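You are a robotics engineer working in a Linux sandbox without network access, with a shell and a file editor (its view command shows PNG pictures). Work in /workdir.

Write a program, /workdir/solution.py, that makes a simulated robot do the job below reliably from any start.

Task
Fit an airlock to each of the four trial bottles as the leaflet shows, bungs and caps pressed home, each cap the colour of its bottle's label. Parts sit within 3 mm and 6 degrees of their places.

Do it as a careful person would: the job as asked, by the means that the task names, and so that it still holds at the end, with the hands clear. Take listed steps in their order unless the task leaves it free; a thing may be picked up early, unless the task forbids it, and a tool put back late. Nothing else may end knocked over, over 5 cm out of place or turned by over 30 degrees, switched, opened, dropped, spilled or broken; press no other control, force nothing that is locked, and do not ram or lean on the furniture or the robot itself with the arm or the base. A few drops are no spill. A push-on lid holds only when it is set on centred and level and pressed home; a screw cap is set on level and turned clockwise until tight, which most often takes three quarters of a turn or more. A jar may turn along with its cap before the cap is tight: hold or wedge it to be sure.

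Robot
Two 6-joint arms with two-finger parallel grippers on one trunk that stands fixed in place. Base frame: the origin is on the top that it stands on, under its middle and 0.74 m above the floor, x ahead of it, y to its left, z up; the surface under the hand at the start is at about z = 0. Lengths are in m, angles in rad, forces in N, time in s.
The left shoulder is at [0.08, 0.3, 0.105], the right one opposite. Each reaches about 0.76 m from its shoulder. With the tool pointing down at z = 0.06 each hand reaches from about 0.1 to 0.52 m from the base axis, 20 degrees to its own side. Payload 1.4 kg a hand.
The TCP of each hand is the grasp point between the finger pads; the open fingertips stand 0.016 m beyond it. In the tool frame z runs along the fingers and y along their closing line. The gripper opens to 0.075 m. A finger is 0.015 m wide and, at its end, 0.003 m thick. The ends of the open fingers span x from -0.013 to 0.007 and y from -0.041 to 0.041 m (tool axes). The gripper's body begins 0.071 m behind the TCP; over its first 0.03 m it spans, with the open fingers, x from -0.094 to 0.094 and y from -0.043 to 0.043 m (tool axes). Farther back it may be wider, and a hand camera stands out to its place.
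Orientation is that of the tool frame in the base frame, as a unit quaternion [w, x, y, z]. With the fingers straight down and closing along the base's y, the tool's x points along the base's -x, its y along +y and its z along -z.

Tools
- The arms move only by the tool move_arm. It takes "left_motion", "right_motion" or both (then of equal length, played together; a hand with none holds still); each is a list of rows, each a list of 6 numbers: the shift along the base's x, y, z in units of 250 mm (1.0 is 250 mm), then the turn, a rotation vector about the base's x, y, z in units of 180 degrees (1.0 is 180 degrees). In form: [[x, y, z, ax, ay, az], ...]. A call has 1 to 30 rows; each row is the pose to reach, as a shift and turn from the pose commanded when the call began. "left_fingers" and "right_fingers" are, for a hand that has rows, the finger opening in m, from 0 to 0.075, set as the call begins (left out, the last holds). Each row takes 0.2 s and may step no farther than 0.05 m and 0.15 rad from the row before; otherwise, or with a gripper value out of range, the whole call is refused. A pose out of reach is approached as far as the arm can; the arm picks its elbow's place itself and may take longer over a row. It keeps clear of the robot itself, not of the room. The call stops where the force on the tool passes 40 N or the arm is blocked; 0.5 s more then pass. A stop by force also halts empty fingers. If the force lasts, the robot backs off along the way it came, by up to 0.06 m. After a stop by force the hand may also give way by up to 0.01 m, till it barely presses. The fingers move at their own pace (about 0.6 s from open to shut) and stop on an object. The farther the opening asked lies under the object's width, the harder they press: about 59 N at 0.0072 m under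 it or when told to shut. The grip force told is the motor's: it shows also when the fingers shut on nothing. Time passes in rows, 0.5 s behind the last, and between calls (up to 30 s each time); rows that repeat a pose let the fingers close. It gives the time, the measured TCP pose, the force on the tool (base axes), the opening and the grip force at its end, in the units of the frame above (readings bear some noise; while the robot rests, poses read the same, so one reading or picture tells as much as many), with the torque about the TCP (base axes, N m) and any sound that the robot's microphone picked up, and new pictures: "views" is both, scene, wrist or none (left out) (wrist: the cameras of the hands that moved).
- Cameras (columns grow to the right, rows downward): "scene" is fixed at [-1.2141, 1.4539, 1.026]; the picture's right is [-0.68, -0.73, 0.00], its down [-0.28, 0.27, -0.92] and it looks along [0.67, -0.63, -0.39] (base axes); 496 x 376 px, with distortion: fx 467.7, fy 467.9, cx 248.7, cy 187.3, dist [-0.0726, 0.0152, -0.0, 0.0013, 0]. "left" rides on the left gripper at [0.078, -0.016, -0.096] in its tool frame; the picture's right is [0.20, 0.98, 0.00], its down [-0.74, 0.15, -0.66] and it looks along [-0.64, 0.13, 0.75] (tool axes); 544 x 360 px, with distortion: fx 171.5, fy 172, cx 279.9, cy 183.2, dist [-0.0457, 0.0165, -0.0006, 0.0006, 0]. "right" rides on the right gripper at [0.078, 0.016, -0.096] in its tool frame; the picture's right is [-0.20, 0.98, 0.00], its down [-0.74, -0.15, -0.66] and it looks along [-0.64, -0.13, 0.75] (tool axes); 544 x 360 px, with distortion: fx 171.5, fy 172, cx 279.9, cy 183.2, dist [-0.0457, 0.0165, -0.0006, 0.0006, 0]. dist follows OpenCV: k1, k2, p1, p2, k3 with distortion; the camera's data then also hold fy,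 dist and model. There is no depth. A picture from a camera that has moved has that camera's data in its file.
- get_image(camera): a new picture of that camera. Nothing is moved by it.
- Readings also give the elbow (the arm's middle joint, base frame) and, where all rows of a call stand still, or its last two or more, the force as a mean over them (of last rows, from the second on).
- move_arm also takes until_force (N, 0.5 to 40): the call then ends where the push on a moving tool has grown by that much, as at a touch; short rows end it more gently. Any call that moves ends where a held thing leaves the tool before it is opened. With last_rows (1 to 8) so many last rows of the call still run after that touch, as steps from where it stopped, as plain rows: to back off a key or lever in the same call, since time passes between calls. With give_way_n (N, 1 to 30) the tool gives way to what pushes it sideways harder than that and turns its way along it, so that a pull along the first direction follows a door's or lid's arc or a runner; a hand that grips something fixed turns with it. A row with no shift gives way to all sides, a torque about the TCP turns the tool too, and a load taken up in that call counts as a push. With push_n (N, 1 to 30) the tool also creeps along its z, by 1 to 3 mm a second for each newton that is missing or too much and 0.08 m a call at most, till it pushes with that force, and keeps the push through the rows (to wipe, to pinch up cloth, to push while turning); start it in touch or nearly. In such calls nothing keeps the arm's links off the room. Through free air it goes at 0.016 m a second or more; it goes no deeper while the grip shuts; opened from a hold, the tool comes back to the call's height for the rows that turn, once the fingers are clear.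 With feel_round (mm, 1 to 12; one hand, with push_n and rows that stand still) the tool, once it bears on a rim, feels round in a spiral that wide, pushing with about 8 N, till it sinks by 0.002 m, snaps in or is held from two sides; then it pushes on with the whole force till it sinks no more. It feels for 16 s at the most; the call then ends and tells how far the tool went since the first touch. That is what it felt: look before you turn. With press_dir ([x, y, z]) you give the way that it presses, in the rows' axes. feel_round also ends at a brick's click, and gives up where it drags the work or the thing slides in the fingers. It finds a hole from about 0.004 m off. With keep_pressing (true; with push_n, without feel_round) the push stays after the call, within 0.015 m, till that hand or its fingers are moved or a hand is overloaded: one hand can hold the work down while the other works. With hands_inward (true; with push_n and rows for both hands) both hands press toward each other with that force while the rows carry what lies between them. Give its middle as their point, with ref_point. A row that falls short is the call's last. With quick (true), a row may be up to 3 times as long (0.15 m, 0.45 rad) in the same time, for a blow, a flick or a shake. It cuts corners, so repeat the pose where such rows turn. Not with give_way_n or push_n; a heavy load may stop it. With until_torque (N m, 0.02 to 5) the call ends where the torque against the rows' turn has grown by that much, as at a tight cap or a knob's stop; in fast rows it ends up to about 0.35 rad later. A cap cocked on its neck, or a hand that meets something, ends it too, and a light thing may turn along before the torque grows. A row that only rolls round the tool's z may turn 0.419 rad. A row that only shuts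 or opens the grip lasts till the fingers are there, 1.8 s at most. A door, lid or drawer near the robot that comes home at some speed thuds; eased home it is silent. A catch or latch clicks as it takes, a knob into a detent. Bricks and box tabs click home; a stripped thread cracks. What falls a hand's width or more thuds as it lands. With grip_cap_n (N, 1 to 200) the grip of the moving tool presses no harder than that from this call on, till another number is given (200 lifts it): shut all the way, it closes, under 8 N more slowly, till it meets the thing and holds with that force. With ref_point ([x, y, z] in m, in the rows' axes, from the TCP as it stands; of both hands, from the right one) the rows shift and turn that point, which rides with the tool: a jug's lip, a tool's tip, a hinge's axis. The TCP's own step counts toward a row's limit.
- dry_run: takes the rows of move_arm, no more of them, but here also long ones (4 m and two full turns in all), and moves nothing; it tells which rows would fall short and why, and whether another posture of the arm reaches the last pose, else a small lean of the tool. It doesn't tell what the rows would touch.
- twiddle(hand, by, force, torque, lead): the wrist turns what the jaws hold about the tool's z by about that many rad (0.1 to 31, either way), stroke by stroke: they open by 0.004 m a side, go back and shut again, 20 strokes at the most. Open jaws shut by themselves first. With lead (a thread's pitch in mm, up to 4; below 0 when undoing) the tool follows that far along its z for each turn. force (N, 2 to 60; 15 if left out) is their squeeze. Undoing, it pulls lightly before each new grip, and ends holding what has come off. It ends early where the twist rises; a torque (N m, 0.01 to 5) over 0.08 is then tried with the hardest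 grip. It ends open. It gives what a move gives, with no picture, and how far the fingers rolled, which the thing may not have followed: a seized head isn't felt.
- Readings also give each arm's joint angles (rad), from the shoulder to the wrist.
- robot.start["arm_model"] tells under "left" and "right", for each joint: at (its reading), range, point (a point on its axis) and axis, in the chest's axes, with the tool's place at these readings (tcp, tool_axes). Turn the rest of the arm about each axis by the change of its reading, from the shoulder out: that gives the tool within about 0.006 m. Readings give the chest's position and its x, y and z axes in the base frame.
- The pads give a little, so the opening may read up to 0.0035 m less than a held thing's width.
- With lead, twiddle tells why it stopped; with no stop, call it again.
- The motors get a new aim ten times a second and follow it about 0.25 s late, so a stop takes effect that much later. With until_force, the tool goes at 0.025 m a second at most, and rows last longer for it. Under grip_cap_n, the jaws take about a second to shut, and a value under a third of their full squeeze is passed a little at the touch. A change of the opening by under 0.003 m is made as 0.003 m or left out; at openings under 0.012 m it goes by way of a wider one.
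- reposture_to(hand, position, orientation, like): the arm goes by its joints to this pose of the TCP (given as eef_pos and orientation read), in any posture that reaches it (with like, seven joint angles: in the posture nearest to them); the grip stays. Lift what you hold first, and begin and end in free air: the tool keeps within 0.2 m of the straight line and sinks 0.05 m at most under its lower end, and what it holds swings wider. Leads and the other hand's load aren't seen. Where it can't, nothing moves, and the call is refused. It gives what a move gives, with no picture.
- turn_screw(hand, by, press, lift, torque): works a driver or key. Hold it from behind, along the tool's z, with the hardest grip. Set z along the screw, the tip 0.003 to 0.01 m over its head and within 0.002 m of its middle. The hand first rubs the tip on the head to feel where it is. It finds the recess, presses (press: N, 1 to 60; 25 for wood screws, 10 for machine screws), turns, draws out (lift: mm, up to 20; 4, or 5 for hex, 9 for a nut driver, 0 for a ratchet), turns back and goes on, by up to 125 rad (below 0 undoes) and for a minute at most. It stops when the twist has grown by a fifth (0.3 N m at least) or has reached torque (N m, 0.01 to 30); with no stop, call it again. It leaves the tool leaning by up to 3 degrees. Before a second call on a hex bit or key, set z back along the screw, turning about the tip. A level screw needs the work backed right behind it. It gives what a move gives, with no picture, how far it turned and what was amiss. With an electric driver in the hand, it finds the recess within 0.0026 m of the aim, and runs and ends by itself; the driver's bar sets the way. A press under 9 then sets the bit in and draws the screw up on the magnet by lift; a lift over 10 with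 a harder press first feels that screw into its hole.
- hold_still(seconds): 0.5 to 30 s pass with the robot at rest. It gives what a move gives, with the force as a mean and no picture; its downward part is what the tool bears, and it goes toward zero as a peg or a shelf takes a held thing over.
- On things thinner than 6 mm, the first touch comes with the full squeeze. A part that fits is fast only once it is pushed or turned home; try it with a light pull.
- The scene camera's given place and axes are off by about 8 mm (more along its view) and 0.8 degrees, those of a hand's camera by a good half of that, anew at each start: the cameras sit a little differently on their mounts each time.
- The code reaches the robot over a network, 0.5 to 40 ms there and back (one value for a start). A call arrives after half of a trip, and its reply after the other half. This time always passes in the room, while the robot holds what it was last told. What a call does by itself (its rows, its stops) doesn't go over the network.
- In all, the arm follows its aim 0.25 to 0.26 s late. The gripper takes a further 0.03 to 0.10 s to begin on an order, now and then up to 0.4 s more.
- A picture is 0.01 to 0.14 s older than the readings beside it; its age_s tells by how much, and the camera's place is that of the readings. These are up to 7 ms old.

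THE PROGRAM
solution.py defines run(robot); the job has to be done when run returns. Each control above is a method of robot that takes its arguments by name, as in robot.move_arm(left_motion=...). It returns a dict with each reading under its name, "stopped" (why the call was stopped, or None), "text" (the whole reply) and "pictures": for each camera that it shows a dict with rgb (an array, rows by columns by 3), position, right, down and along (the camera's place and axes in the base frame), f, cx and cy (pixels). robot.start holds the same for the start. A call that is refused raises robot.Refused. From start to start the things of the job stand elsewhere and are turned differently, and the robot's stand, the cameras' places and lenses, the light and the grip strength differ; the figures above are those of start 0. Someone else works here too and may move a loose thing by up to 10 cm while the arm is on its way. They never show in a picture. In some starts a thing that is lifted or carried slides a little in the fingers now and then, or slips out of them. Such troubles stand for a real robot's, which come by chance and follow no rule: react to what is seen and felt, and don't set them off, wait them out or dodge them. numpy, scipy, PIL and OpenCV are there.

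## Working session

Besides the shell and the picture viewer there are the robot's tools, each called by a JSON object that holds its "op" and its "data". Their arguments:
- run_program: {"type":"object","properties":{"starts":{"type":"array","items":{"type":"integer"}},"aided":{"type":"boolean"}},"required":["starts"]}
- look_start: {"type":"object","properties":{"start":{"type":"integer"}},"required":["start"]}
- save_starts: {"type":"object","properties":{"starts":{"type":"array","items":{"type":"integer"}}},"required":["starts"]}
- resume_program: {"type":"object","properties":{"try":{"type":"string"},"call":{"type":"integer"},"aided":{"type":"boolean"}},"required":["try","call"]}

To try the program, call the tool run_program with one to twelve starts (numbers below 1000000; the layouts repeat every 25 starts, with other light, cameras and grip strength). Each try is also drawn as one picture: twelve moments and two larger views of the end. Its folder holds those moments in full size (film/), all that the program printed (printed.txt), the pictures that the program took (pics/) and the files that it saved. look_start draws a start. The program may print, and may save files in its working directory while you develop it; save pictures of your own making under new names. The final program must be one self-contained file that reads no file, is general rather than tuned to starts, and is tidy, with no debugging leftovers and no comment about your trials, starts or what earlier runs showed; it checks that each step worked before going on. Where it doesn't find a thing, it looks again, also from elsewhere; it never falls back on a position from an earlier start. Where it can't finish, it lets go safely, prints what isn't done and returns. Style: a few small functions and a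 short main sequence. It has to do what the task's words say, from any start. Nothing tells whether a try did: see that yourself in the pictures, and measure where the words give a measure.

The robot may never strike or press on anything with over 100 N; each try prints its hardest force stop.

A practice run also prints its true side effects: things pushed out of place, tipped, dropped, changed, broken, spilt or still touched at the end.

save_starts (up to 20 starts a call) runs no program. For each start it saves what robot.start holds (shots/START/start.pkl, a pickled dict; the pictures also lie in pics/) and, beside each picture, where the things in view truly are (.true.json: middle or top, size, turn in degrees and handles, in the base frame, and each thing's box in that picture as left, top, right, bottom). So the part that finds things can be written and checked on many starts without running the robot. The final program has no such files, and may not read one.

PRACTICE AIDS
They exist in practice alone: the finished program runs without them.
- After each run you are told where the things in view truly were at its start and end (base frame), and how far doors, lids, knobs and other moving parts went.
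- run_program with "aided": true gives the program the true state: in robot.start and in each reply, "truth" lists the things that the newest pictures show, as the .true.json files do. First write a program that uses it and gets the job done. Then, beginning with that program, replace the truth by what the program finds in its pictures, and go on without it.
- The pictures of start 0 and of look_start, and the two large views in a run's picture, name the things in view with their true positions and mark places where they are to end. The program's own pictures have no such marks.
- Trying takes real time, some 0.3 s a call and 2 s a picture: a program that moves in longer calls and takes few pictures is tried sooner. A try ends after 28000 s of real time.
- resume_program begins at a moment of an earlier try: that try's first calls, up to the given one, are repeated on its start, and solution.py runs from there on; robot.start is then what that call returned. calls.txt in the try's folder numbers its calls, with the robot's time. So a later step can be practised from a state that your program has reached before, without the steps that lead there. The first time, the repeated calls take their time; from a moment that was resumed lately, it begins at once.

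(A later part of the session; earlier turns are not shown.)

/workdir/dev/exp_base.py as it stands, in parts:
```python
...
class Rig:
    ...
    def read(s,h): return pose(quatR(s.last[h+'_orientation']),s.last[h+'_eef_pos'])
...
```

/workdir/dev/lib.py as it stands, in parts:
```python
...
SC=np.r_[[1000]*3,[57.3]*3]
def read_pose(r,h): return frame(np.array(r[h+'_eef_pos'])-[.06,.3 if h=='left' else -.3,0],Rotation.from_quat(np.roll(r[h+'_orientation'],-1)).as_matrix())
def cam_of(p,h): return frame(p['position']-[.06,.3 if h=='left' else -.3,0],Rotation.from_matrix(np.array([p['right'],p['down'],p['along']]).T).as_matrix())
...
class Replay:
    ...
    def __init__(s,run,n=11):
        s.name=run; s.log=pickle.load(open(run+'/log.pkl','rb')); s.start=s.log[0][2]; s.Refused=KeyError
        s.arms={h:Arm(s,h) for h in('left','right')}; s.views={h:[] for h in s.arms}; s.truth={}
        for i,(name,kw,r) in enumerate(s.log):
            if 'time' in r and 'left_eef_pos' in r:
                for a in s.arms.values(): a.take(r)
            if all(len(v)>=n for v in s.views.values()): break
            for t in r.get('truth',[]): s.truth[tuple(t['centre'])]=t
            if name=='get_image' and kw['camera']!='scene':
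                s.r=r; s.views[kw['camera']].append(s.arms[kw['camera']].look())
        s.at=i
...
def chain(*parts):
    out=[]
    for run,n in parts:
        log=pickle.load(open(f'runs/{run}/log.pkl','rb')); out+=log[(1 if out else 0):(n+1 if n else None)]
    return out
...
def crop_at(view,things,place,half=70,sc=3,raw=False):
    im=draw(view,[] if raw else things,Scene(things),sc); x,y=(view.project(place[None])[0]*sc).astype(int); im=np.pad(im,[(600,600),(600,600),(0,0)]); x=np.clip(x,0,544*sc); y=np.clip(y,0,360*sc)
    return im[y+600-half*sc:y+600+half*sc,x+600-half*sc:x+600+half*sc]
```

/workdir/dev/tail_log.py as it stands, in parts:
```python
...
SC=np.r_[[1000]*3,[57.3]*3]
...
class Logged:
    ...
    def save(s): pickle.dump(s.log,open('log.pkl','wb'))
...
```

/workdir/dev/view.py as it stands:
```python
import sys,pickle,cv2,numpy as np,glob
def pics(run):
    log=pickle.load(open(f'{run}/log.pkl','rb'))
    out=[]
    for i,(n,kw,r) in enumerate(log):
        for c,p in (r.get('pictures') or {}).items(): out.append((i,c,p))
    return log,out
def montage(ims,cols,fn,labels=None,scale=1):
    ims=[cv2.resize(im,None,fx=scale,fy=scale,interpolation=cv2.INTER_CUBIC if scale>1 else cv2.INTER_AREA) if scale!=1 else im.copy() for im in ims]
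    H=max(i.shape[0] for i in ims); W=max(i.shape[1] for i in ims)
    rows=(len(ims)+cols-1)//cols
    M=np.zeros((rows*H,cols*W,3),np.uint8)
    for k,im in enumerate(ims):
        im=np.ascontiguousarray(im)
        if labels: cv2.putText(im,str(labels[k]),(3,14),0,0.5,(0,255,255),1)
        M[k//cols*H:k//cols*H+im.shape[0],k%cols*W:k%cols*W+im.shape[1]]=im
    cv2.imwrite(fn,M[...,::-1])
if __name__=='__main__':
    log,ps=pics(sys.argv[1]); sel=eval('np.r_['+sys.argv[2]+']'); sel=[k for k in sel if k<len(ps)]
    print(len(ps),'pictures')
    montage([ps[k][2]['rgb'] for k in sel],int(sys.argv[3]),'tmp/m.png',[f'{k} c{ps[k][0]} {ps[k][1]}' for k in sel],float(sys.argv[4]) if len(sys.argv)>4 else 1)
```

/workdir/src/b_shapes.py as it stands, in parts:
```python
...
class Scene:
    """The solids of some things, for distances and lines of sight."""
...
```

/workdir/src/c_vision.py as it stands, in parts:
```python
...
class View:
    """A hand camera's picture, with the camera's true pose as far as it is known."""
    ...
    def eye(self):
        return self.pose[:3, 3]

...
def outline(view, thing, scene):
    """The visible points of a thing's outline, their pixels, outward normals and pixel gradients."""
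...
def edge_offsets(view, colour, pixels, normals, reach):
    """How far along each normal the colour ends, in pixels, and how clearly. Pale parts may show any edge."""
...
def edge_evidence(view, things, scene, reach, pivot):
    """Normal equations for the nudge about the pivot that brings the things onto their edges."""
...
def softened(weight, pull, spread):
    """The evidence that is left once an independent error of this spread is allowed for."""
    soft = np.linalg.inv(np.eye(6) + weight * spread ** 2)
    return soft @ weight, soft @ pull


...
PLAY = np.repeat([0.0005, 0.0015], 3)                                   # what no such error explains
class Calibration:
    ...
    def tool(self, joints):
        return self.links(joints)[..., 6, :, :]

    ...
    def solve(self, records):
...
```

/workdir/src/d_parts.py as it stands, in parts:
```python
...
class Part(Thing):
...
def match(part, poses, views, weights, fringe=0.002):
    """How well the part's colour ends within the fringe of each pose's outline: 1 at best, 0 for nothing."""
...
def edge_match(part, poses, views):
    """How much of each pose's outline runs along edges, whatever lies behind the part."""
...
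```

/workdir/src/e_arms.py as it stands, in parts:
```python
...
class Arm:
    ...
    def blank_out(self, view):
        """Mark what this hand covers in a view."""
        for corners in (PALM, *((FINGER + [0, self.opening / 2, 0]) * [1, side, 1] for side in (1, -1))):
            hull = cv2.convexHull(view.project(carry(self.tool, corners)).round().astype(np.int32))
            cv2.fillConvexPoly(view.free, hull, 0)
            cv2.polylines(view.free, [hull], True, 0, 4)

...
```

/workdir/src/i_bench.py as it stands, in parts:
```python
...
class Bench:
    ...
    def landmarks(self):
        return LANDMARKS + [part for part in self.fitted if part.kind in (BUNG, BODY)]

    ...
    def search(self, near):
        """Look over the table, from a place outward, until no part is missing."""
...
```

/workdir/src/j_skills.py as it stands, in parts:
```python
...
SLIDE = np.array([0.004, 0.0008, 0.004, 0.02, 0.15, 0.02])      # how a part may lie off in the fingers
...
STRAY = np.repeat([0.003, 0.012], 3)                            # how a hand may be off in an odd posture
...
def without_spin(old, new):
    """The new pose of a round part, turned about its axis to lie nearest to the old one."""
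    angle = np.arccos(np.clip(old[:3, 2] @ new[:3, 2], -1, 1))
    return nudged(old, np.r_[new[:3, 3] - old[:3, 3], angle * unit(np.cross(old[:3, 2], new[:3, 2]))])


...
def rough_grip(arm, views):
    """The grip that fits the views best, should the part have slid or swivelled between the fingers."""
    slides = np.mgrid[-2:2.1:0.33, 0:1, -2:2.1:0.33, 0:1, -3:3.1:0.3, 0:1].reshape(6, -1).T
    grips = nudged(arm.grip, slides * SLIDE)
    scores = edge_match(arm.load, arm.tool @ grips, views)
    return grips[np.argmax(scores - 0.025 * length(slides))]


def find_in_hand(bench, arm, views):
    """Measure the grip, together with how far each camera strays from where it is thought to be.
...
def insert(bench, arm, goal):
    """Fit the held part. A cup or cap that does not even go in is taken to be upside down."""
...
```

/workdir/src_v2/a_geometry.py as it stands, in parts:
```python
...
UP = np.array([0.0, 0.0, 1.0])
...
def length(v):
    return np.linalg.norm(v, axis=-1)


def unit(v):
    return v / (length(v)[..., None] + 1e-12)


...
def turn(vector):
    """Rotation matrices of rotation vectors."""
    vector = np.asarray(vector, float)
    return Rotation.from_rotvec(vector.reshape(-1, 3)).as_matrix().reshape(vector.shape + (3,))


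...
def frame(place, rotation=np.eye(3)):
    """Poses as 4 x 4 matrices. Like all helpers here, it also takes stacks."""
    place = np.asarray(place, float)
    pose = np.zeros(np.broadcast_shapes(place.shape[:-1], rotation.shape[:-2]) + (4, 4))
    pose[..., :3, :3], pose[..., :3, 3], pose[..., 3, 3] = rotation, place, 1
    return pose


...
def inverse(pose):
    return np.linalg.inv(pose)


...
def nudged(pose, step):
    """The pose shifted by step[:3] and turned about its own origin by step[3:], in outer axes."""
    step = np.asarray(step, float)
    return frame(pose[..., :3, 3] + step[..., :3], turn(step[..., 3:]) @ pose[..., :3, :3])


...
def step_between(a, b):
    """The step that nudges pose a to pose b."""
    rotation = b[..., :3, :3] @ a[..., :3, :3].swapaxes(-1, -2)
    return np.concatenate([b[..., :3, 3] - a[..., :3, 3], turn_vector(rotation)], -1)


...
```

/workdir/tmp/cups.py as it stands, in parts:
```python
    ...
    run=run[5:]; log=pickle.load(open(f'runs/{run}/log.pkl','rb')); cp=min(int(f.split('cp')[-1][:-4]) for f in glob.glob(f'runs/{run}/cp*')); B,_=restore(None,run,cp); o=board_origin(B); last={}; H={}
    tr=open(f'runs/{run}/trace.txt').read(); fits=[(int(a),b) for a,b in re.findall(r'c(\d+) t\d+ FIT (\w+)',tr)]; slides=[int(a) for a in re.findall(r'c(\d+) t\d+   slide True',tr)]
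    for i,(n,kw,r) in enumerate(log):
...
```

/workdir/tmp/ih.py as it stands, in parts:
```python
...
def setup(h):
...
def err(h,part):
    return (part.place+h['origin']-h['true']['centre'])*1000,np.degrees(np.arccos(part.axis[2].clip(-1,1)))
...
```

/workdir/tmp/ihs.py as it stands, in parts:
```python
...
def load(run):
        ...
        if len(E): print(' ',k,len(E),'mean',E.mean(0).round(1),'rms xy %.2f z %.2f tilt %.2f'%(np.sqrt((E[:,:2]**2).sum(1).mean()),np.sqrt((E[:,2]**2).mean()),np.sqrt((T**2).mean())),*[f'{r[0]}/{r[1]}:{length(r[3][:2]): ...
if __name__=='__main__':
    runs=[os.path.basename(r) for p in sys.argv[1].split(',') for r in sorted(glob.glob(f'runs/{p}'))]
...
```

View /workdir/tmp/m.png

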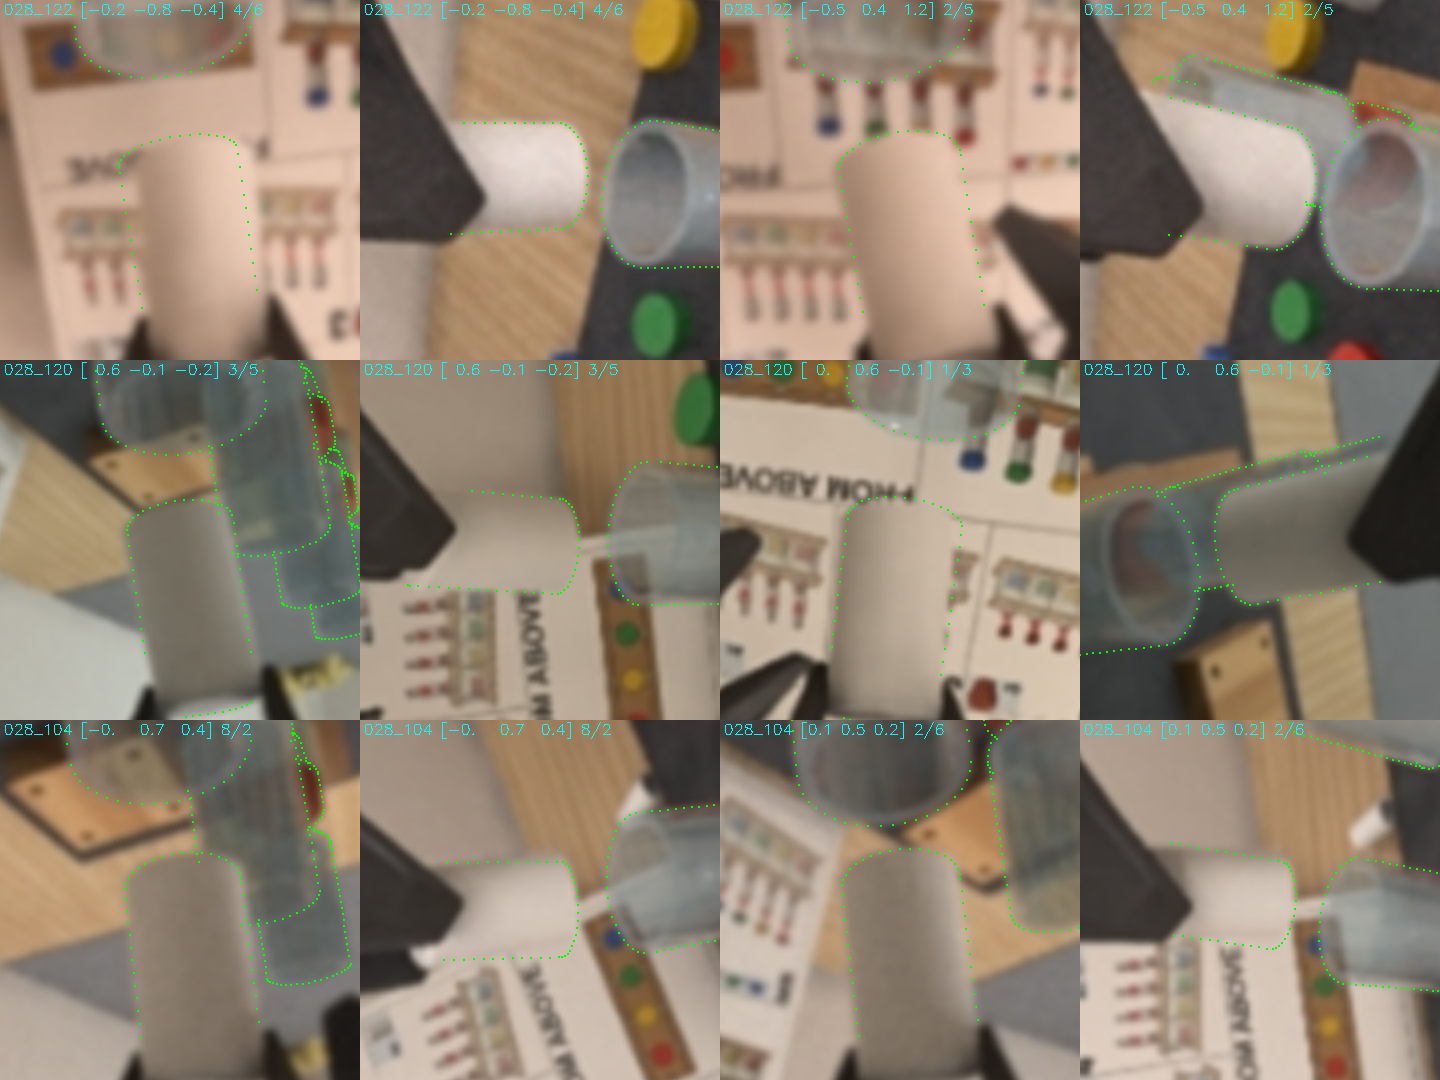

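```bash
cd /workdir && cat > tmp/tilts.py <<'E'
import sys; sys.path.insert(0,'dev')
from lib import *
import re
for run in sorted(r for p in sys.argv[1].split(',') for r in glob.glob('runs/'+p+'*')):
    log=pickle.load(open(f'{run}/log.pkl','rb')); L=open(f'{run}/trace.txt').read().splitlines(); pl=None
    for l in L:
        m=re.match(r'c(\d+) t\d+ plan (\w+) (\w+) \[(.*?)\] tilt (\d+) pitch (-?\d+) merit \S+ (\w+)',l)
        if m: pl=m
        g=re.match(r'c(\d+) t\d+   grab',l)
        if g and pl[3]=='cup' and pl[7]=='goal':
            n=int(g[1]); p=np.array(log[n][2][pl[2]+'_eef_pos']); s=[]; 
            for i in range(n-1,min(n+26,len(log))):
                r=log[i][2]
                if pl[2]+'_eef_pos' in r: p=np.array(r[pl[2]+'_eef_pos'])
                T=[t for t in r.get('truth',[]) if t['name'].endswith('cup') and length(np.array(t['centre'])-p)<.06]
                if T:
                    t=min(T,key=lambda t:length(np.array(t['centre'])-p)); s.append(('|' if i==n else '')+('i' if log[i][0]=='get_image' else '')+str(t['tilt']))
                    if i==n-1: c0=np.array(t['centre'])
                    if i==n: s.append(str(((np.array(t['centre'])-c0)*1000).round().astype(int)).replace('  ',' '))
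                    if .19<t['centre'][2]<.2 and i>n+8: break
            print(run[-3:],pl[2][0],pl[6],' '.join(s))
E
python3 tmp/tilts.py 028 | cut -c1-130
```

```text
101 r 45 0 |2 [ 0 -1 0] 2 16 2 2 2 i2 i2 3 3 3 3 3 3 3 2 2 2 3 3 0
101 r 45 0 |3 [ 0 -1 1] 3 3 3 26 12 12 12 i12 i12 3 2 2 i2 i2 1 1 1 1 1 2 2 2 1 0
101 r 70 89 |89 [-1 1 1] 89 89 89 25 1 1 i1 i1 1 1 1 1 2 1 0
101 r 55 89 |89 [0 0 1] 89 89 140 178 178 i178 i178 179 179 179 179 178 177 178 179 i179 i179 179 179 179 179 178 176 178 180
101 l 45 180 |180 [0 0 0] 179 166 179 179 i179 i179 179 180 180 180 179 177 172 174 174 i174 i174 177 177 177 177 177 177 178 176
102 r 45 0 |3 [-1 0 1] 3 15 3 3 3 i3 i3 3 3 3 3 3 3 3 3 3 0
102 r 45 0 |1 [-1 0 0] 1 27 2 2 i2 i2 1 1 1 1 1 1 1 1 1 1 1 1 0
102 r 45 0 |2 [-1 0 1] 2 2 12 1 1 i1 i1 1 1 1 2 1 2 2 1 1 0
102 r 60 89 |89 [0 1 1] 89 89 153 156 178 178 i178 i178 179 179 178 176 178 175 178 i178 i178 179 179 179 178 178 178 177 176
102 l 80 89 |89 [0 0 1] 89 60 8 2 2 i2 i2 11 22 8 8 8 i8 i8 8 25 16 4 4 i4 i4 1 2 2 2
104 r 45 0 |3 [-1 0 1] 3 7 3 3 3 i3 i3 3 4 4 4 4 3 0
104 r 45 0 |2 [-1 0 0] 1 1 1 34 2 2 i2 i2 11 6 6 i6 i6 8 7 7 7 7 7 7 7 7 0
104 r 45 0 |2 [0 0 0] 1 1 1 27 1 1 i1 i1 2 2 2 2 2 2 2 2 0
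104 r 70 89 |89 [0 0 1] 89 89 31 3 3 i3 i3 3 3 3 3 3 3 3 3 3 3 3 3 0
106 r 45 0 |3 [-1 0 0] 2 12 3 3 3 i3 i3 4 4 4 4 4 4 4 4 0
106 r 45 0 |1 [0 0 0] 1 1 18 1 1 i1 i1 1 1 1 1 1 1 1 1 1 1 1
106 r 45 0 |0 [-1 0 0] 1 1 10 0 0 i0 i0 2 2 2 2 3
106 l 45 0 |2 [ 0 -1 0] 2 6 1 1 i1 i1 1 1 1 1 1 1 0
111 r 45 0 |1 [0 0 0] 1 15 2 2 2 i2 i2 1 1 1 1 1 1 1 1 1 1 1 1 0
111 r 45 0 |3 [ 0 -1 1] 2 13 3 3 3 i3 i3 3 3 3 3 3 3 3 3 3 0
111 r 70 89 |89 [-2 1 0] 89 89 89 3 2 3 3 i3 i3 1 1 1 1 1 1 1 0
111 r 70 89 |89 [-2 0 1] 89 89 8 8 3 3 i3 i3 2 2 2 2 2 2 2 2 0
116 r 45 0 |0 [0 0 0] 1 18 0 0 0 0 i0 i0 1 1 0 0 0 0 0 0 0
116 r 45 0 |1 [0 0 0] 1 1 12 1 1 i1 i1 1 2 2 2 1 1 0
116 r 45 0 |2 [-2 0 1] 2 2 14 2 2 i2 i2 2 2 2 2 2 2 2 0
116 r 55 0 |1 [0 0 0] 1 25 4 1 1 i1 i1 1 1 1 1 1 1 1 0
117 r 45 0 |3 [-1 0 1] 3 7 5 2 2 2 i2 i2 2 3 3 3 3 3 3 0
117 l 45 0 |0 [0 0 0] 1 12 1 1 i1 i1 3 2 2 2 2 2 3 2 2 2 2 0
117 r 45 0 |1 [-2 -1 0] 0 0 0 23 1 1 i1 i1 3 3 4 4 4 3 3 0
117 r 55 0 |2 [0 0 0] 2 28 14 2 2 i2 i2 2 2 2 2 2 2 2 2 2 2 2 2 1
118 r 45 0 |3 [-1 0 1] 3 8 3 3 3 i3 i3 4 3 3 3 3 3 3 3 3 0
118 r 45 0 |2 [ 0 -1 0] 2 2 9 1 1 1 i1 i1 3 3 3 3 3 3 3 3 3 0
118 r 45 0 |2 [ 0 -1 0] 2 2 2 10 1 1 i1 i1 3 3 3 2 3 3 3 3 3 0
118 r 70 89 |89 [-2 0 1] 90 90 11 1 1 i1 i1 1 1 1 1 1 1 1 1 1 1 0
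120 r 45 0 |4 [-1 0 1] 4 26 5 5 5 i5 i5 4 4 5 5 5 5 5 5 5 5 0
120 l 45 0 |3 [0 1 1] 2 20 4 3 i3 i3 3 3 3 3 3 3 1
120 l 45 0 |1 [0 0 0] 1 14 0 0 i0 i0 2 2 1 2 1 1 1 2 2 2 0
120 r 80 89 |89 [-1 0 1] 89 89 89 59 4 4 i4 i4 2 2 2 1 2 2 2 2 2 1 2 1 0
121 r 45 0 |0 [0 0 0] 0 29 1 1 1 i1 i1 1 1 1 1 1 1 1 1 0
121 l 55 0 |1 [0 0 0] 1 29 0 0 i0 i0 2 2 2 2 2 2 0
121 r 90 89 |89 [-3 -1 0] 91 91 91 130 179 179 i179 i179 180 180 179 179 179 178 177 173 177 i177 i177 179 179 179 179 177 177
121 r 90 89 |89 [0 0 1] 89 35 4 4 i4 i4 3 4 4 4 3 3 3 4 0
121 r 60 89 |89 [-1 0 0] 89 89 19 2 2 i2 i2 2 2 2 2 1 2 2 2 2 2 1 1 0
122 r 45 0 |11 [-1 -4 0] 11 28 6 6 6 i6 i6 4 4 4 4 4 4 4 4 4 4 4 4 0
122 r 45 0 |5 [-1 0 1] 5 14 5 5 i5 i5 5 4 4 4 4 4 5 4 4 4 4 0
122 l 45 0 |1 [0 0 0] 1 7 1 1 i1 i1 3 3 3 3 3 3 3 2 3 3 2 2 0
122 r 80 89 |89 [0 0 0] 89 51 3 3 i3 i3 1 1 2 2 1 0 1 1 1 1
124 r 45 0 |3 [-1 0 0] 3 3 2 2 2 i2 i2 1 1 2 2 1 1 1 0
124 r 45 0 |3 [-1 0 0] 2 3 28 2 2 i2 i2 3 2 3 2 2 2 0
124 r 45 0 |0 [0 1 0] 0 0 7 0 0 i0 i0 2 2 2 2 2 2 2 2 0
124 r 45 0 |0 [0 0 0] 0 18 1 1 i1 i1 1 1 1 1 1 1 1 1 1
```

```bash
cd /workdir && python3 tmp/tilts.py 022 | cut -c1-100; grep -n "^CUP" -A1 src_v2/d_parts.py
```

```text
105 r 40 0 |0 [ 0 -2 0] 1 11 1 1 1 1 i1 i1 1 1 1 1 1 0
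105 r 35 0 |2 [ 0 -1 0] 2 2 34 2 2 i2 i2 1 2 2 1 1 1 2 2 0
105 r 40 0 |0 [0 0 0] 0 0 21 1 0 i0 i0 3 2 2 2 2 2 2 2 0
105 r 40 0 |1 [ 0 -2 0] 1 1 14 1 1 i1 i1 1 1 1 1 1 1 0
106 r 35 0 |1 [-1 0 0] 1 15 1 1 1 i1 i1 2 1 1 1 1 1 0 0 0 1 1
106 r 35 0 |1 [0 0 0] 1 1 16 0 0 i0 i0 1 1 0 0 0 0
106 l 40 0 |1 [1 1 0] 2 24 16 1 1 i1 i1 1 1 1 1 1 1 1 0
106 r 55 0 |1 [0 1 0] 1 1 13 1 1 i1 i1 3 2 2 2 2 2
109 r 40 0 |0 [ 0 -1 0] 1 20 1 1 1 i1 i1 2 2 1 1 1 1 0
109 l 35 0 |1 [0 1 0] 1 1 13 1 1 i1 i1 2 2 2 2 2 2 2 2 0 0
109 l 35 0 |0 [0 0 4] 1 20 1 1 i1 i1 2 i2 i2 4 4 4 3 3 0
109 l -70 89 |89 [0 1 0] 89 88 89 1 1 i1 i1 2 2 2 2 2 2 3 3 0
114 r 35 0 |0 [0 0 0] 1 14 1 1 i1 i1 5 5 4 4 4 4 4 0
114 r 40 0 |0 [-1 -1 0] 0 0 14 1 1 1 i1 i1 3 3 3 3 3 3 3 3 0
114 r 80 89 |89 [ 0 -1 0] 89 89 89 15 14 87 88 89 89 89 89 89 i89 89 89 89
114 r 80 89 |89 [-2 -2 0] 89 6 4 4 i4 i4 7 7 7 7 7 7 7 0
114 r 80 89 |89 [-1 0 0] 89 88 77 27 28 17 17 i17 i17 11 11 11 11 11 11 11 0
117 r 40 0 |3 [ 0 -1 1] 3 3 2 2 2 i2 i2 5 5 5 5 5 0
117 l 35 0 |1 [1 0 0] 1 18 1 1 i1 i1 2 2 2 2 2 0
117 r 45 0 |1 [-1 1 0] 0 0 0 26 1 1 i1 i1 1 15 7 6 0 0 0 0
117 l 35 0 |0 [0 0 0] 0 17 0 0 i0 i0 1 1 1 1 1 2 2
117 r 55 0 |1 [-1 1 0] 1 1 1 4 5 1 1 i1 i1 2 2 2 2 2 2 0
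118 r 40 0 |0 [0 0 0] 1 19 1 1 1 i1 i1 4 4 4 4 3 3 4 4 0
118 r 40 0 |0 [-1 -1 0] 1 1 1 9 0 0 i0 i0 2 2 2 1 2 2 2 2 0
118 l 35 0 |0 [0 0 0] 1 17 1 1 i1 i1 3 2 2 2 2 2 2 2 0
119 r 35 0 |0 [ 0 -1 0] 0 20 0 0 0 i0 i0 0 0 0 0 0 0 0 0 0 0 20
119 r 35 0 |0 [0 0 0] 0 0 20 0 0 i0 i0 1 1 0 0 0 1 1 0 0 1 1
119 r 35 0 |1 [0 0 0] 1 1 20 1 1 i1 i1 1 1 1 1 0 0 3 2 2 25 2
119 r 40 0 |3 [-1 0 0] 2 2 25 2 2 i2 i2 3 2 2 2 2 2
120 r 40 0 |0 [0 0 0] 1 14 0 0 i0 i0 0 1 1 1 1 1 1 1 0
120 l 40 0 |1 [0 0 0] 2 18 1 1 1 i1 i1 2 2 3 2 3 2 3 3 0
120 r 50 0 |0 [0 0 0] 1 1 1 16 0 0 i0 i0 1 2 1 1 1 1 1 0
121 r 45 0 |1 [0 0 0] 2 13 1 1 i1 i1 3 3 3 3 3 3 0
121 l 55 0 |1 [0 0 0] 1 9 29 1 1 i1 i1 1 1 1 0 0 1 1 0
121 r 80 89 |89 [-2 0 1] 89 89 89 149 149 179 179 i179 i179 179 179 179 179 173 173 173 89 i89 89 89
121 r 60 89 |89 [0 0 1] 89 89 147 148 179 179 i179 i179 179 180 179 180 179 180 180 180 180 180 180
122 r 40 0 |0 [0 1 0] 1 12 0 0 i0 i0 4 4 4 4 4 4 4 4 0
122 l 40 0 |0 [0 0 0] 1 22 0 0 i0 i0 1 1 1 1 1 1 0
122 r 45 0 |4 [-2 0 1] 4 4 4 18 4 4 i4 i4 4 4 3 3 3 3 3 0
122 l -70 89 |89 [0 0 0] 89 83 140 2 2 2 i2 i2 0 0 0 0 0
123 r 35 0 |1 [0 0 0] 1 18 1 1 1 i1 i1 6 6 6 6 6 6 0 0 2 2
123 r 35 0 |2 [0 0 0] 2 2 24 3 2 i2 i2 3 3 3 3 3 3 3 3 0 0 2
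123 r 35 0 |2 [-2 0 0] 2 2 8 2 2 i2 i2 5 5 5 4 4 4 4 0 0 2 2
123 r 40 0 |2 [-1 0 0] 2 2 10 2 2 i2 i2 2 2 2 2 2 2 2 2
124 r 35 0 |1 [0 0 0] 1 23 1 1 i1 i1 2 2 1 1 1 2 2 2 0
124 r 35 0 |2 [0 0 0] 2 2 11 1 1 i1 i1 2 2 1 2 1 1 1 1 0 0 0
124 r 35 0 |0 [0 0 0] 0 0 9 0 0 i0 i0 4 3 3 3 3 3 0 0 1 1 1
124 r 40 0 |1 [0 0 0] 1 1 7 1 1 i1 i1 1 2 1 2 1 1 1 1
43:CUP = Kind("cup", [(-19, 19, 11, 10.4)],
44-           grips=[(4, 10.6), (-12, 11)], seat=85, entry=15.5, squeeze=12, push=0)
```

```bash
cd /workdir && cat > tmp/slides.py <<'E'
import sys; sys.path.insert(0,'tmp')
from ihs import *
import collections
D=collections.defaultdict(list)
for run in sorted(r for p in sys.argv[1].split(',') for r in glob.glob(f'runs/{p}*')):
    prev=None
    for h in pickle.load(open(run+'/hands.pkl','rb')) or []:
        first=prev is None or not np.allclose(prev,h['old']); prev=h['new']
        p=(h['tool']@h['old'])[:3,3]; T=[t for t in h['truth'] if t['name'].endswith(h['kind'])]
        if first and T:
            t=min(T,key=lambda t:length(np.array(t['centre'])-h['origin']-p)); e=(np.array(t['centre'])-h['origin']-p)*1000
            if length(e)<30 and t['tilt']<90: D[h['kind']].append((t['tilt'],*(h['tool'][:3,:3].T@e),(step_between(h['old'],h['new'])*SC)[4],run[-3:],h['n']))
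for k,R in D.items():
    A=np.array([r[:5] for r in R]); print(k,len(A),'tilt hist',np.bincount(A[:,0].astype(int).clip(0,12)),'shift mean',A[:,1:4].mean(0).round(1),'sd',A[:,1:4].std(0).round(1))
    print('   ',*[f'{r[5]}/{r[6]}:{r[0]}({r[4]:.0f})[{r[1]:.0f},{r[3]:.0f}]' for r in R if r[0]>=6 or np.hypot(r[1],r[3])>5])
E
python3 tmp/slides.py 022,024,028
```

```text
Traceback (most recent call last):
  File "/workdir/tmp/slides.py", line 7, in <module>
    for h in pickle.load(open(run+'/hands.pkl','rb')) or []:
                         ~~~~^^^^^^^^^^^^^^^^^^^^^^^
FileNotFoundError: [Errno 2] No such file or directory: 'runs/024_start105/hands.pkl'
```

```bash
cd /workdir && python3 tmp/slides.py 022,028 | cut -c1-900
```

```text
bung 94 tilt hist [29 39 11  9  3  1  0  0  0  0  1  0  1] shift mean [-0.4  0.5  0.3] sd [1.  1.  1.4]
    105/70:0(0)[-3,-5] 114/164:12(1)[-0,1] 117/186:10(-5)[-1,-0] 102/73:2(2)[2,-6]
body 91 tilt hist [20 61 10] shift mean [ 0.2  0.4 -0. ] sd [1.4 1.5 2. ]
    122/307:1(-1)[1,-5] 116/239:1(1)[7,10] 122/281:1(1)[2,-7]
cup 89 tilt hist [14 38 18 10  4  2  1  0  0  0  0  0  2] shift mean [-0.6 -0.4 -0.9] sd [1.4 0.8 1.4]
    109/364:1(-3)[-3,-7] 114/489:17(-5)[-0,4] 101/332:12(-10)[-1,-3] 122/315:6(5)[-1,-1] 122/414:3(-4)[6,-2]
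cap 86 tilt hist [31 45  2  3  4  0  0  0  0  0  0  0  1] shift mean [-0.5 -0.3 -0.2] sd [1.1 0.7 1.4]
    114/567:1(-0)[3,4] 101/647:14(6)[-2,-1]
```

```bash
cd /workdir && cat > tmp/sw.py <<'E'
import sys; sys.path.insert(0,'tmp')
from ihs import *
def one(run):
    cv2.setNumThreads(1); out=[]; prev=None
    for h in load(run):
        first=prev is None or not np.allclose(prev,h['old']); prev=h['new']
        if not first or h['true']['tilt']>90: continue
        b,arm,V=setup(h); V[0].pose=arm.tool@arm.model.mount
        for v in V[1:]: arm.blank_out(v)
        g=np.mgrid[-2:2.1:0.33, 0:1, -2:2.1:0.33, 0:1, -3:3.1:0.3, 0:1].reshape(6,-1).T
        s=edge_match(arm.load,arm.tool@nudged(arm.grip,g*SLIDE),V)-0.025*length(g[:,:3])
        z=np.abs(g[:,4])<.01; big=np.abs(g[:,4])>.7
        out.append((h['kind'],run[-3:],h['n'],h['true']['tilt'],s[big].max()-s[z].max(),g[big][s[big].argmax(),4]*.15*57,s[z].max()))
    return out
runs=[os.path.basename(r) for p in ('022*','028*') for r in sorted(glob.glob(f'runs/{p}'))]
R=sum(Pool(2).map(one,runs),[])
for k in KINDS:
    Q=[r for r in R if r[0]==k]; print(k,len(Q),'gain pct',np.percentile([r[4] for r in Q if r[3]<6],[50,90,97,100]).round(3).tolist(),'score',np.percentile([r[6] for r in Q],[0,10,50]))
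    print('    ',*[f'{r[1]}/{r[2]}:t{r[3]},g{r[4]:.2f},{r[5]:.0f}' for r in Q if r[3]>=6 or r[4]>.02])
E
python3 tmp/sw.py
```

```text
bung 98 gain pct [-0.011, 0.016, 0.025, 0.042] score [0.36 0.41 0.46]
     106/121:t2,g0.04,-8 106/149:t3,g0.03,10 109/135:t1,g0.02,8 109/174:t1,g0.03,-8 114/164:t12,g-0.05,13 117/186:t10,g0.08,-8 111/94:t2,g0.03,8 121/68:t1,g0.02,8
body 94 gain pct [-0.078, -0.02, 0.008, 0.032] score [0.29 0.38 0.44]
     120/245:t1,g0.03,-8
cup 92 gain pct [-0.01, 0.023, 0.04, 0.054] score [0.3  0.38 0.49]
     105/324:t2,g0.02,8 106/411:t1,g0.05,-8 114/463:t4,g0.02,8 114/489:t17,g0.07,-23 117/405:t1,g0.02,-8 121/319:t1,g0.04,13 122/333:t0,g0.03,-8 124/377:t0,g0.03,-8 101/332:t12,g0.04,-21 101/377:t1,g0.05,-8 104/343:t2,g0.05,-8 106/362:t0,g0.03,10 111/354:t3,g0.02,-8 117/345:t1,g0.02,-8 121/532:t2,g0.02,-8 122/315:t6,g0.02,10
cap 85 gain pct [-0.01, 0.031, 0.058, 0.109] score [0.29 0.44 0.47]
     109/504:t0,g0.02,8 114/606:t1,g0.04,8 117/571:t0,g0.02,8 119/414:t0,g0.03,8 120/653:t0,g0.03,8 122/446:t4,g0.11,8 122/542:t0,g0.08,8 101/647:t14,g0.03,8 102/634:t1,g0.06,8 102/699:t0,g0.04,8 104/446:t1,g0.02,8 111/517:t3,g0.02,15 122/443:t4,g0.05,8 122/552:t0,g0.06,8
```

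```bash
cd /workdir && cat > tmp/cupih.py <<'E'
import sys; sys.path.insert(0,'tmp')
from ihs import *
def firsts(run,kind):
    fn=f'cache/first_{kind}_{run}.pkl'
    if not os.path.exists(fn):
        prev=None; out=[]
        for h in load(run):
            first=prev is None or not np.allclose(prev,h['old']); prev=h['new']
            if first and h['true']['tilt']<90 and h['kind']==kind: h['views']=[{**v.__dict__,'image':None} for v in h['views']]; out.append(h)
        pickle.dump(out,open(fn,'wb'))
    H=pickle.load(open(fn,'rb'))
    for h in H:
        V=[]
        for d in h['views']: v=View.__new__(View); v.__dict__=d; v.image=cv2.GaussianBlur(v.rgb.astype(np.float32),(0,0),.7); V.append(v)
        h['views']=V
    return H
KIND=os.environ.get('KIND','cup')
def one(run):
    cv2.setNumThreads(1); out=[]
    for h in firsts(run,KIND):
        b,arm,V=setup(h); arm.load=Part(getattr(lib,KIND.upper()),arm.load.pose,h['colour']); lib.find_in_hand(b,arm,V); e,tl=err(h,arm.load); s=step_between(h['old'],arm.grip)*SC
        out.append((run[-3:],h['n'],*e,tl,h['true']['tilt'],s[4],np.hypot(s[3],s[5]),unit(V[1].eye-arm.load.place)[2]))
    return out
if __name__=='__main__':
    runs=[os.path.basename(r) for p in sys.argv[1].split(',') for r in sorted(glob.glob(f'runs/{p}*'))]
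    for s in sys.argv[2:] or ['']:
        exec(s,lib.__dict__); R=sum(Pool(2).map(one,runs),[]); A=np.array([r[2:] for r in R]); ok=A[:,4]<=1; rms=lambda x:np.sqrt(np.mean(x**2))
        print(s[:70].replace('\n',';'),'\n  ',len(A),'mean',A[:,:3].mean(0).round(2),'xy %.2f z %.2f | level: pitch %.2f roll %.2f | tilted: diff %.2f'%(rms(length(A[:,:2])),rms(A[:,2]),rms(A[ok,5]),rms(A[ok,6]),rms((A[:,3]-A[:,4])[~ok])),*[f'{r[0]}/{r[1]}:{r[5]:.0f}/{r[6]}' for r in R if abs(r[5]-r[6])>3.5 or r[6]>5])
E
cat > tmp/patch.py <<'E'
def patch(fn,*pairs):
    import inspect,glob,re
    src=''.join(open(f).read() for f in sorted(glob.glob('/workdir/src/*.py')))
    m=re.search(r'^def '+fn+r'\(.*?(?=^\S)',src+'\n#',re.S|re.M); s=m[0]
    for a,b in zip(pairs[::2],pairs[1::2]): assert a in s,a; s=s.replace(a,b)
    exec(s,globals())
E
cat tmp/patch.py >> dev/lib.py
time python3 tmp/cupih.py 022,028 '' "patch('edge_offsets','ramp(peak, 4, 20)','ramp(peak, 4, 60 if colour==\"cup\" else 20)')" "patch('edge_offsets','ramp(peak, 4, 20)','ramp(peak, 10, 120 if colour==\"cup\" else 20)')"
```

```text
 
   92 mean [-0.3  -1.72  0.45] xy 9.05 z 0.71 | level: pitch 2.71 roll 0.16 | tilted: diff 2.53 106/411:11/1 114/397:5/1 114/489:10/17 117/405:9/1 122/333:5/0 124/377:6/0 101/332:10/12 102/563:10/2 104/343:8/2 122/315:4/6
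patch('edge_offsets','ramp(peak, 4, 20)','ramp(peak, 4, 60 if colour== 
   92 mean [-0.29 -1.65  0.43] xy 9.04 z 0.73 | level: pitch 2.58 roll 0.12 | tilted: diff 2.50 106/411:11/1 114/463:0/4 114/489:10/17 117/405:8/1 122/333:4/0 124/377:5/0 101/332:10/12 102/563:11/2 104/343:7/2 117/373:5/1 122/315:4/6
patch('edge_offsets','ramp(peak, 4, 20)','ramp(peak, 10, 120 if colour 
   92 mean [-0.26 -1.62  0.41] xy 9.02 z 0.73 | level: pitch 2.41 roll 0.10 | tilted: diff 2.65 106/411:9/1 114/463:0/4 114/489:10/17 117/405:7/1 121/319:5/1 122/333:4/0 124/377:7/0 101/332:10/12 102/563:11/2 104/343:8/2 122/315:4/6
real	0m47.136s
user	1m25.770s
sys	0m2.242s
```

```bash
cd /workdir && sed -i 's/A=np.array(\[r\[2:\] for r in R\])/R=[r for r in R if np.hypot(r[2],r[3])<9]; A=np.array([r[2:] for r in R])/' tmp/cupih.py && cat > tmp/cv.py <<'E'
import sys; sys.path.insert(0,'tmp')
from cupih import *
ims=[];lab=[]
for a in sys.argv[1].split(','):
    run,n=a.split('/'); h=[h for h in load(run.replace('_','_start')) if h['n']==int(n)][0]
    b,arm,V=setup(h); find_in_hand(b,arm,V); e,tl=err(h,arm.load)
    for v in V:
        ims.append(crop_at(v,[arm.load]+b.fitted,arm.load.place-.01*UP,45,4,raw=len(sys.argv)>2)); lab.append(f"{run} {e.round(1)} {tl:.0f}/{h['true']['tilt']}")
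montage(ims,4,'tmp/m.png',lab,1)
E
python3 tmp/cv.py 022_106/411,022_117/405,022_122/333,022_124/377,028_102/563,028_101/332
```

```text
(no output)
```

View /workdir/tmp/m.png

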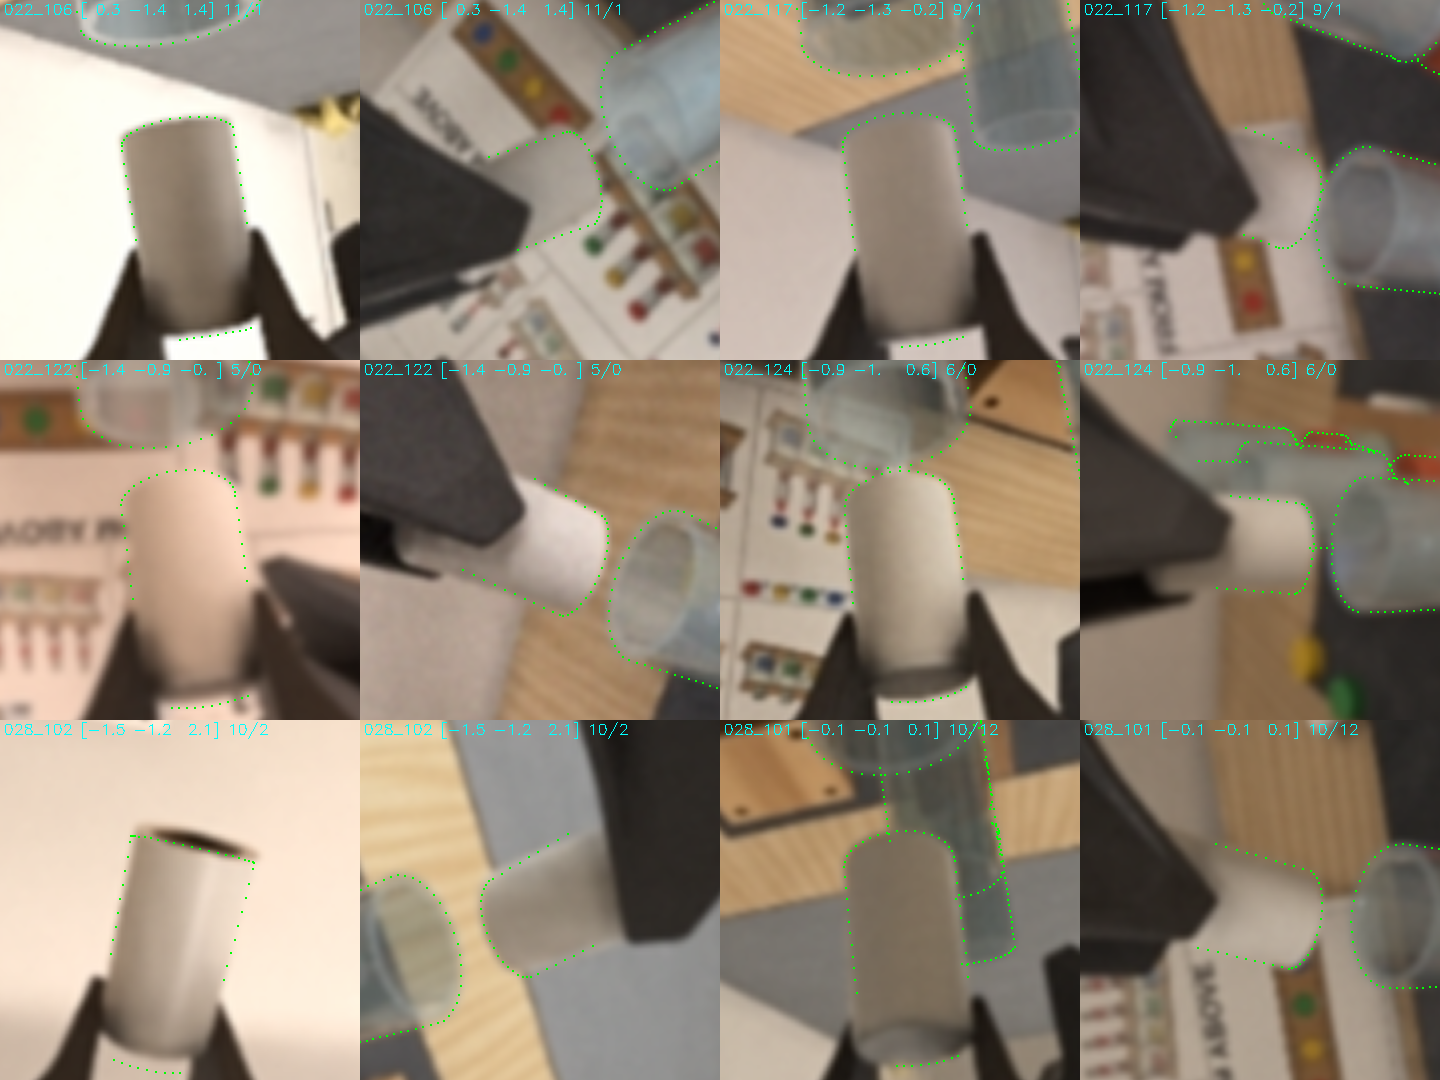

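```bash
cd /workdir && cat > tmp/two.py <<'E'
import sys; sys.path.insert(0,'tmp')
from cupih import *
CODE='''
def rough_grip(arm, views, swivels):
    shifts = np.arange(-2, 2.1, 0.33)
    slides = np.array([[x, 0, z, 0, swivel, 0] for x in shifts for z in shifts for swivel in swivels])
    grips = nudged(arm.grip, slides * SLIDE)
    scores = edge_match(arm.load, arm.tool @ grips, views)
    return grips[np.argmax(scores - 0.025 * length(slides))]
def fit_grip(bench, arm, views, grip, slide):
    part, axes, pick = arm.load, np.kron(np.eye(2), arm.tool[:3, :3]), np.eye(len(views) + 1)
    part.pose = arm.tool @ grip
    poses, pivot, state = np.array([each.pose for each in [part] + views]), frame(part.place), np.zeros((len(pick), 6))
    trust = block_diag(axes @ np.diag(slide ** -2) @ axes.T, *[np.diag(STRAY ** -2)] * len(views))
    for reach in (6, 4, 3, 2, 2):
        scene, weight, pull = Scene(bench.things() + [part]), trust, -trust @ state.ravel()
        for view, own in zip(views, pick[1:]):
            for things, mix in ((bench.landmarks(), -own), ([part], pick[0] + pick[1] - own)):
                more = softened(*edge_evidence(view, things, scene, reach, pivot[:3, 3]), PLAY / 2)
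                weight, pull = weight + np.kron(np.outer(mix, mix), more[0]), pull + np.kron(mix, more[1])
        state += np.linalg.solve(weight, pull).reshape(-1, 6)
        slid, *strays = nudged(pivot, state) @ inverse(pivot)
        for each, pose in zip([part] + views, ([strays[0] @ slid] + strays) @ poses):
            each.pose = pose
    S=[]
    for view in views:
        _, px, nm, _ = outline(view, part, scene)
        off, cl = edge_offsets(view, part.colour, px, nm, 2) if len(px) else (np.zeros(1),np.zeros(1))
        S+=[np.mean(cl*np.exp(-.5*(off/.5)**2)), edge_match(part,part.pose[None],[view])[0]]
    S.append(state.ravel()@trust@state.ravel())
    pose=part.pose
    for view, p in zip(views, poses[1:]): view.pose = p
    return without_spin(arm.grip, inverse(arm.tool) @ slid @ poses[0]), strays[0], pose, S
'''
exec(CODE,lib.__dict__)
def one(run):
    cv2.setNumThreads(1); out=[]
    for h in firsts(run,KIND):
        if h['true']['tilt']>2: continue
        for sw in (0,.2*(-1)**h['n']):
            b,arm,V=setup(h); V[0].pose=arm.tool@arm.model.mount
            for v in V[1:]: arm.blank_out(v)
            piv=frame([0,0,.005]); arm.grip=piv@frame(np.zeros(3),turn([0,sw,0]))@inverse(piv)@arm.grip; row=[sw]
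            for swv,sl in (([0],SLIDE*[1,1,1,1,.06,1]),(np.arange(-3,3.1,.3),SLIDE)):
                g,st,pose,S=lib.fit_grip(b,arm,V,lib.rough_grip(arm,V,swv),sl); e=(pose[:3,3]+h['origin']-h['true']['centre'])*1000
                row+=[length(e[:2]),(step_between(h['old'],g)*SC)[4],*S]
            if row[1]<9: out.append(row+[int(run[-3:]),h['n']])
    return out
runs=[os.path.basename(r) for p in sys.argv[1].split(',') for r in sorted(glob.glob(f'runs/{p}*'))]
A=np.array(sum(Pool(2).map(one,runs),[])); np.save(f'tmp/two_{KIND}.npy',A); rms=lambda x:np.sqrt(np.mean(x**2))
for nm,B in (('still',A[A[:,0]==0]),('swivelled',A[A[:,0]!=0])):
    print(nm,len(B),'tight xy %.2f pitch %.2f loose xy %.2f pitch %.2f'%tuple(rms(B[:,i]) for i in(1,2,8,9)))
    for i,n in enumerate(('own','own em','watch','watch em','cost')): print('   gain',n,np.percentile(B[:,10+i]-B[:,3+i],[0,5,25,50,75,95,100]).round(2))
E
time python3 tmp/two.py 022,028
```

```text
still 70 tight xy 0.83 pitch 0.05 loose xy 0.94 pitch 2.95
   gain own [-0.07 -0.01 -0.    0.01  0.03  0.11  0.3 ]
   gain own em [-0.05 -0.02 -0.   -0.    0.    0.04  0.09]
   gain watch [-0.38 -0.08 -0.01  0.01  0.03  0.08  0.17]
   gain watch em [-0.03 -0.03 -0.    0.    0.01  0.04  0.05]
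   gain cost [-0.23 -0.07  0.    0.05  0.14  0.41  0.81]
swivelled 70 tight xy 2.03 pitch 11.42 loose xy 0.92 pitch 3.28
   gain own [-0.17 -0.04 -0.    0.05  0.14  0.24  0.29]
   gain own em [-0.09 -0.07 -0.02  0.01  0.03  0.06  0.22]
   gain watch [-0.01  0.02  0.21  0.29  0.44  0.52  0.61]
   gain watch em [-0.05 -0.    0.04  0.08  0.12  0.19  0.27]
   gain cost [-0.22 -0.16 -0.02  0.11  0.39  0.77  0.93]
real	0m43.406s
user	1m17.629s
sys	0m1.588s
```

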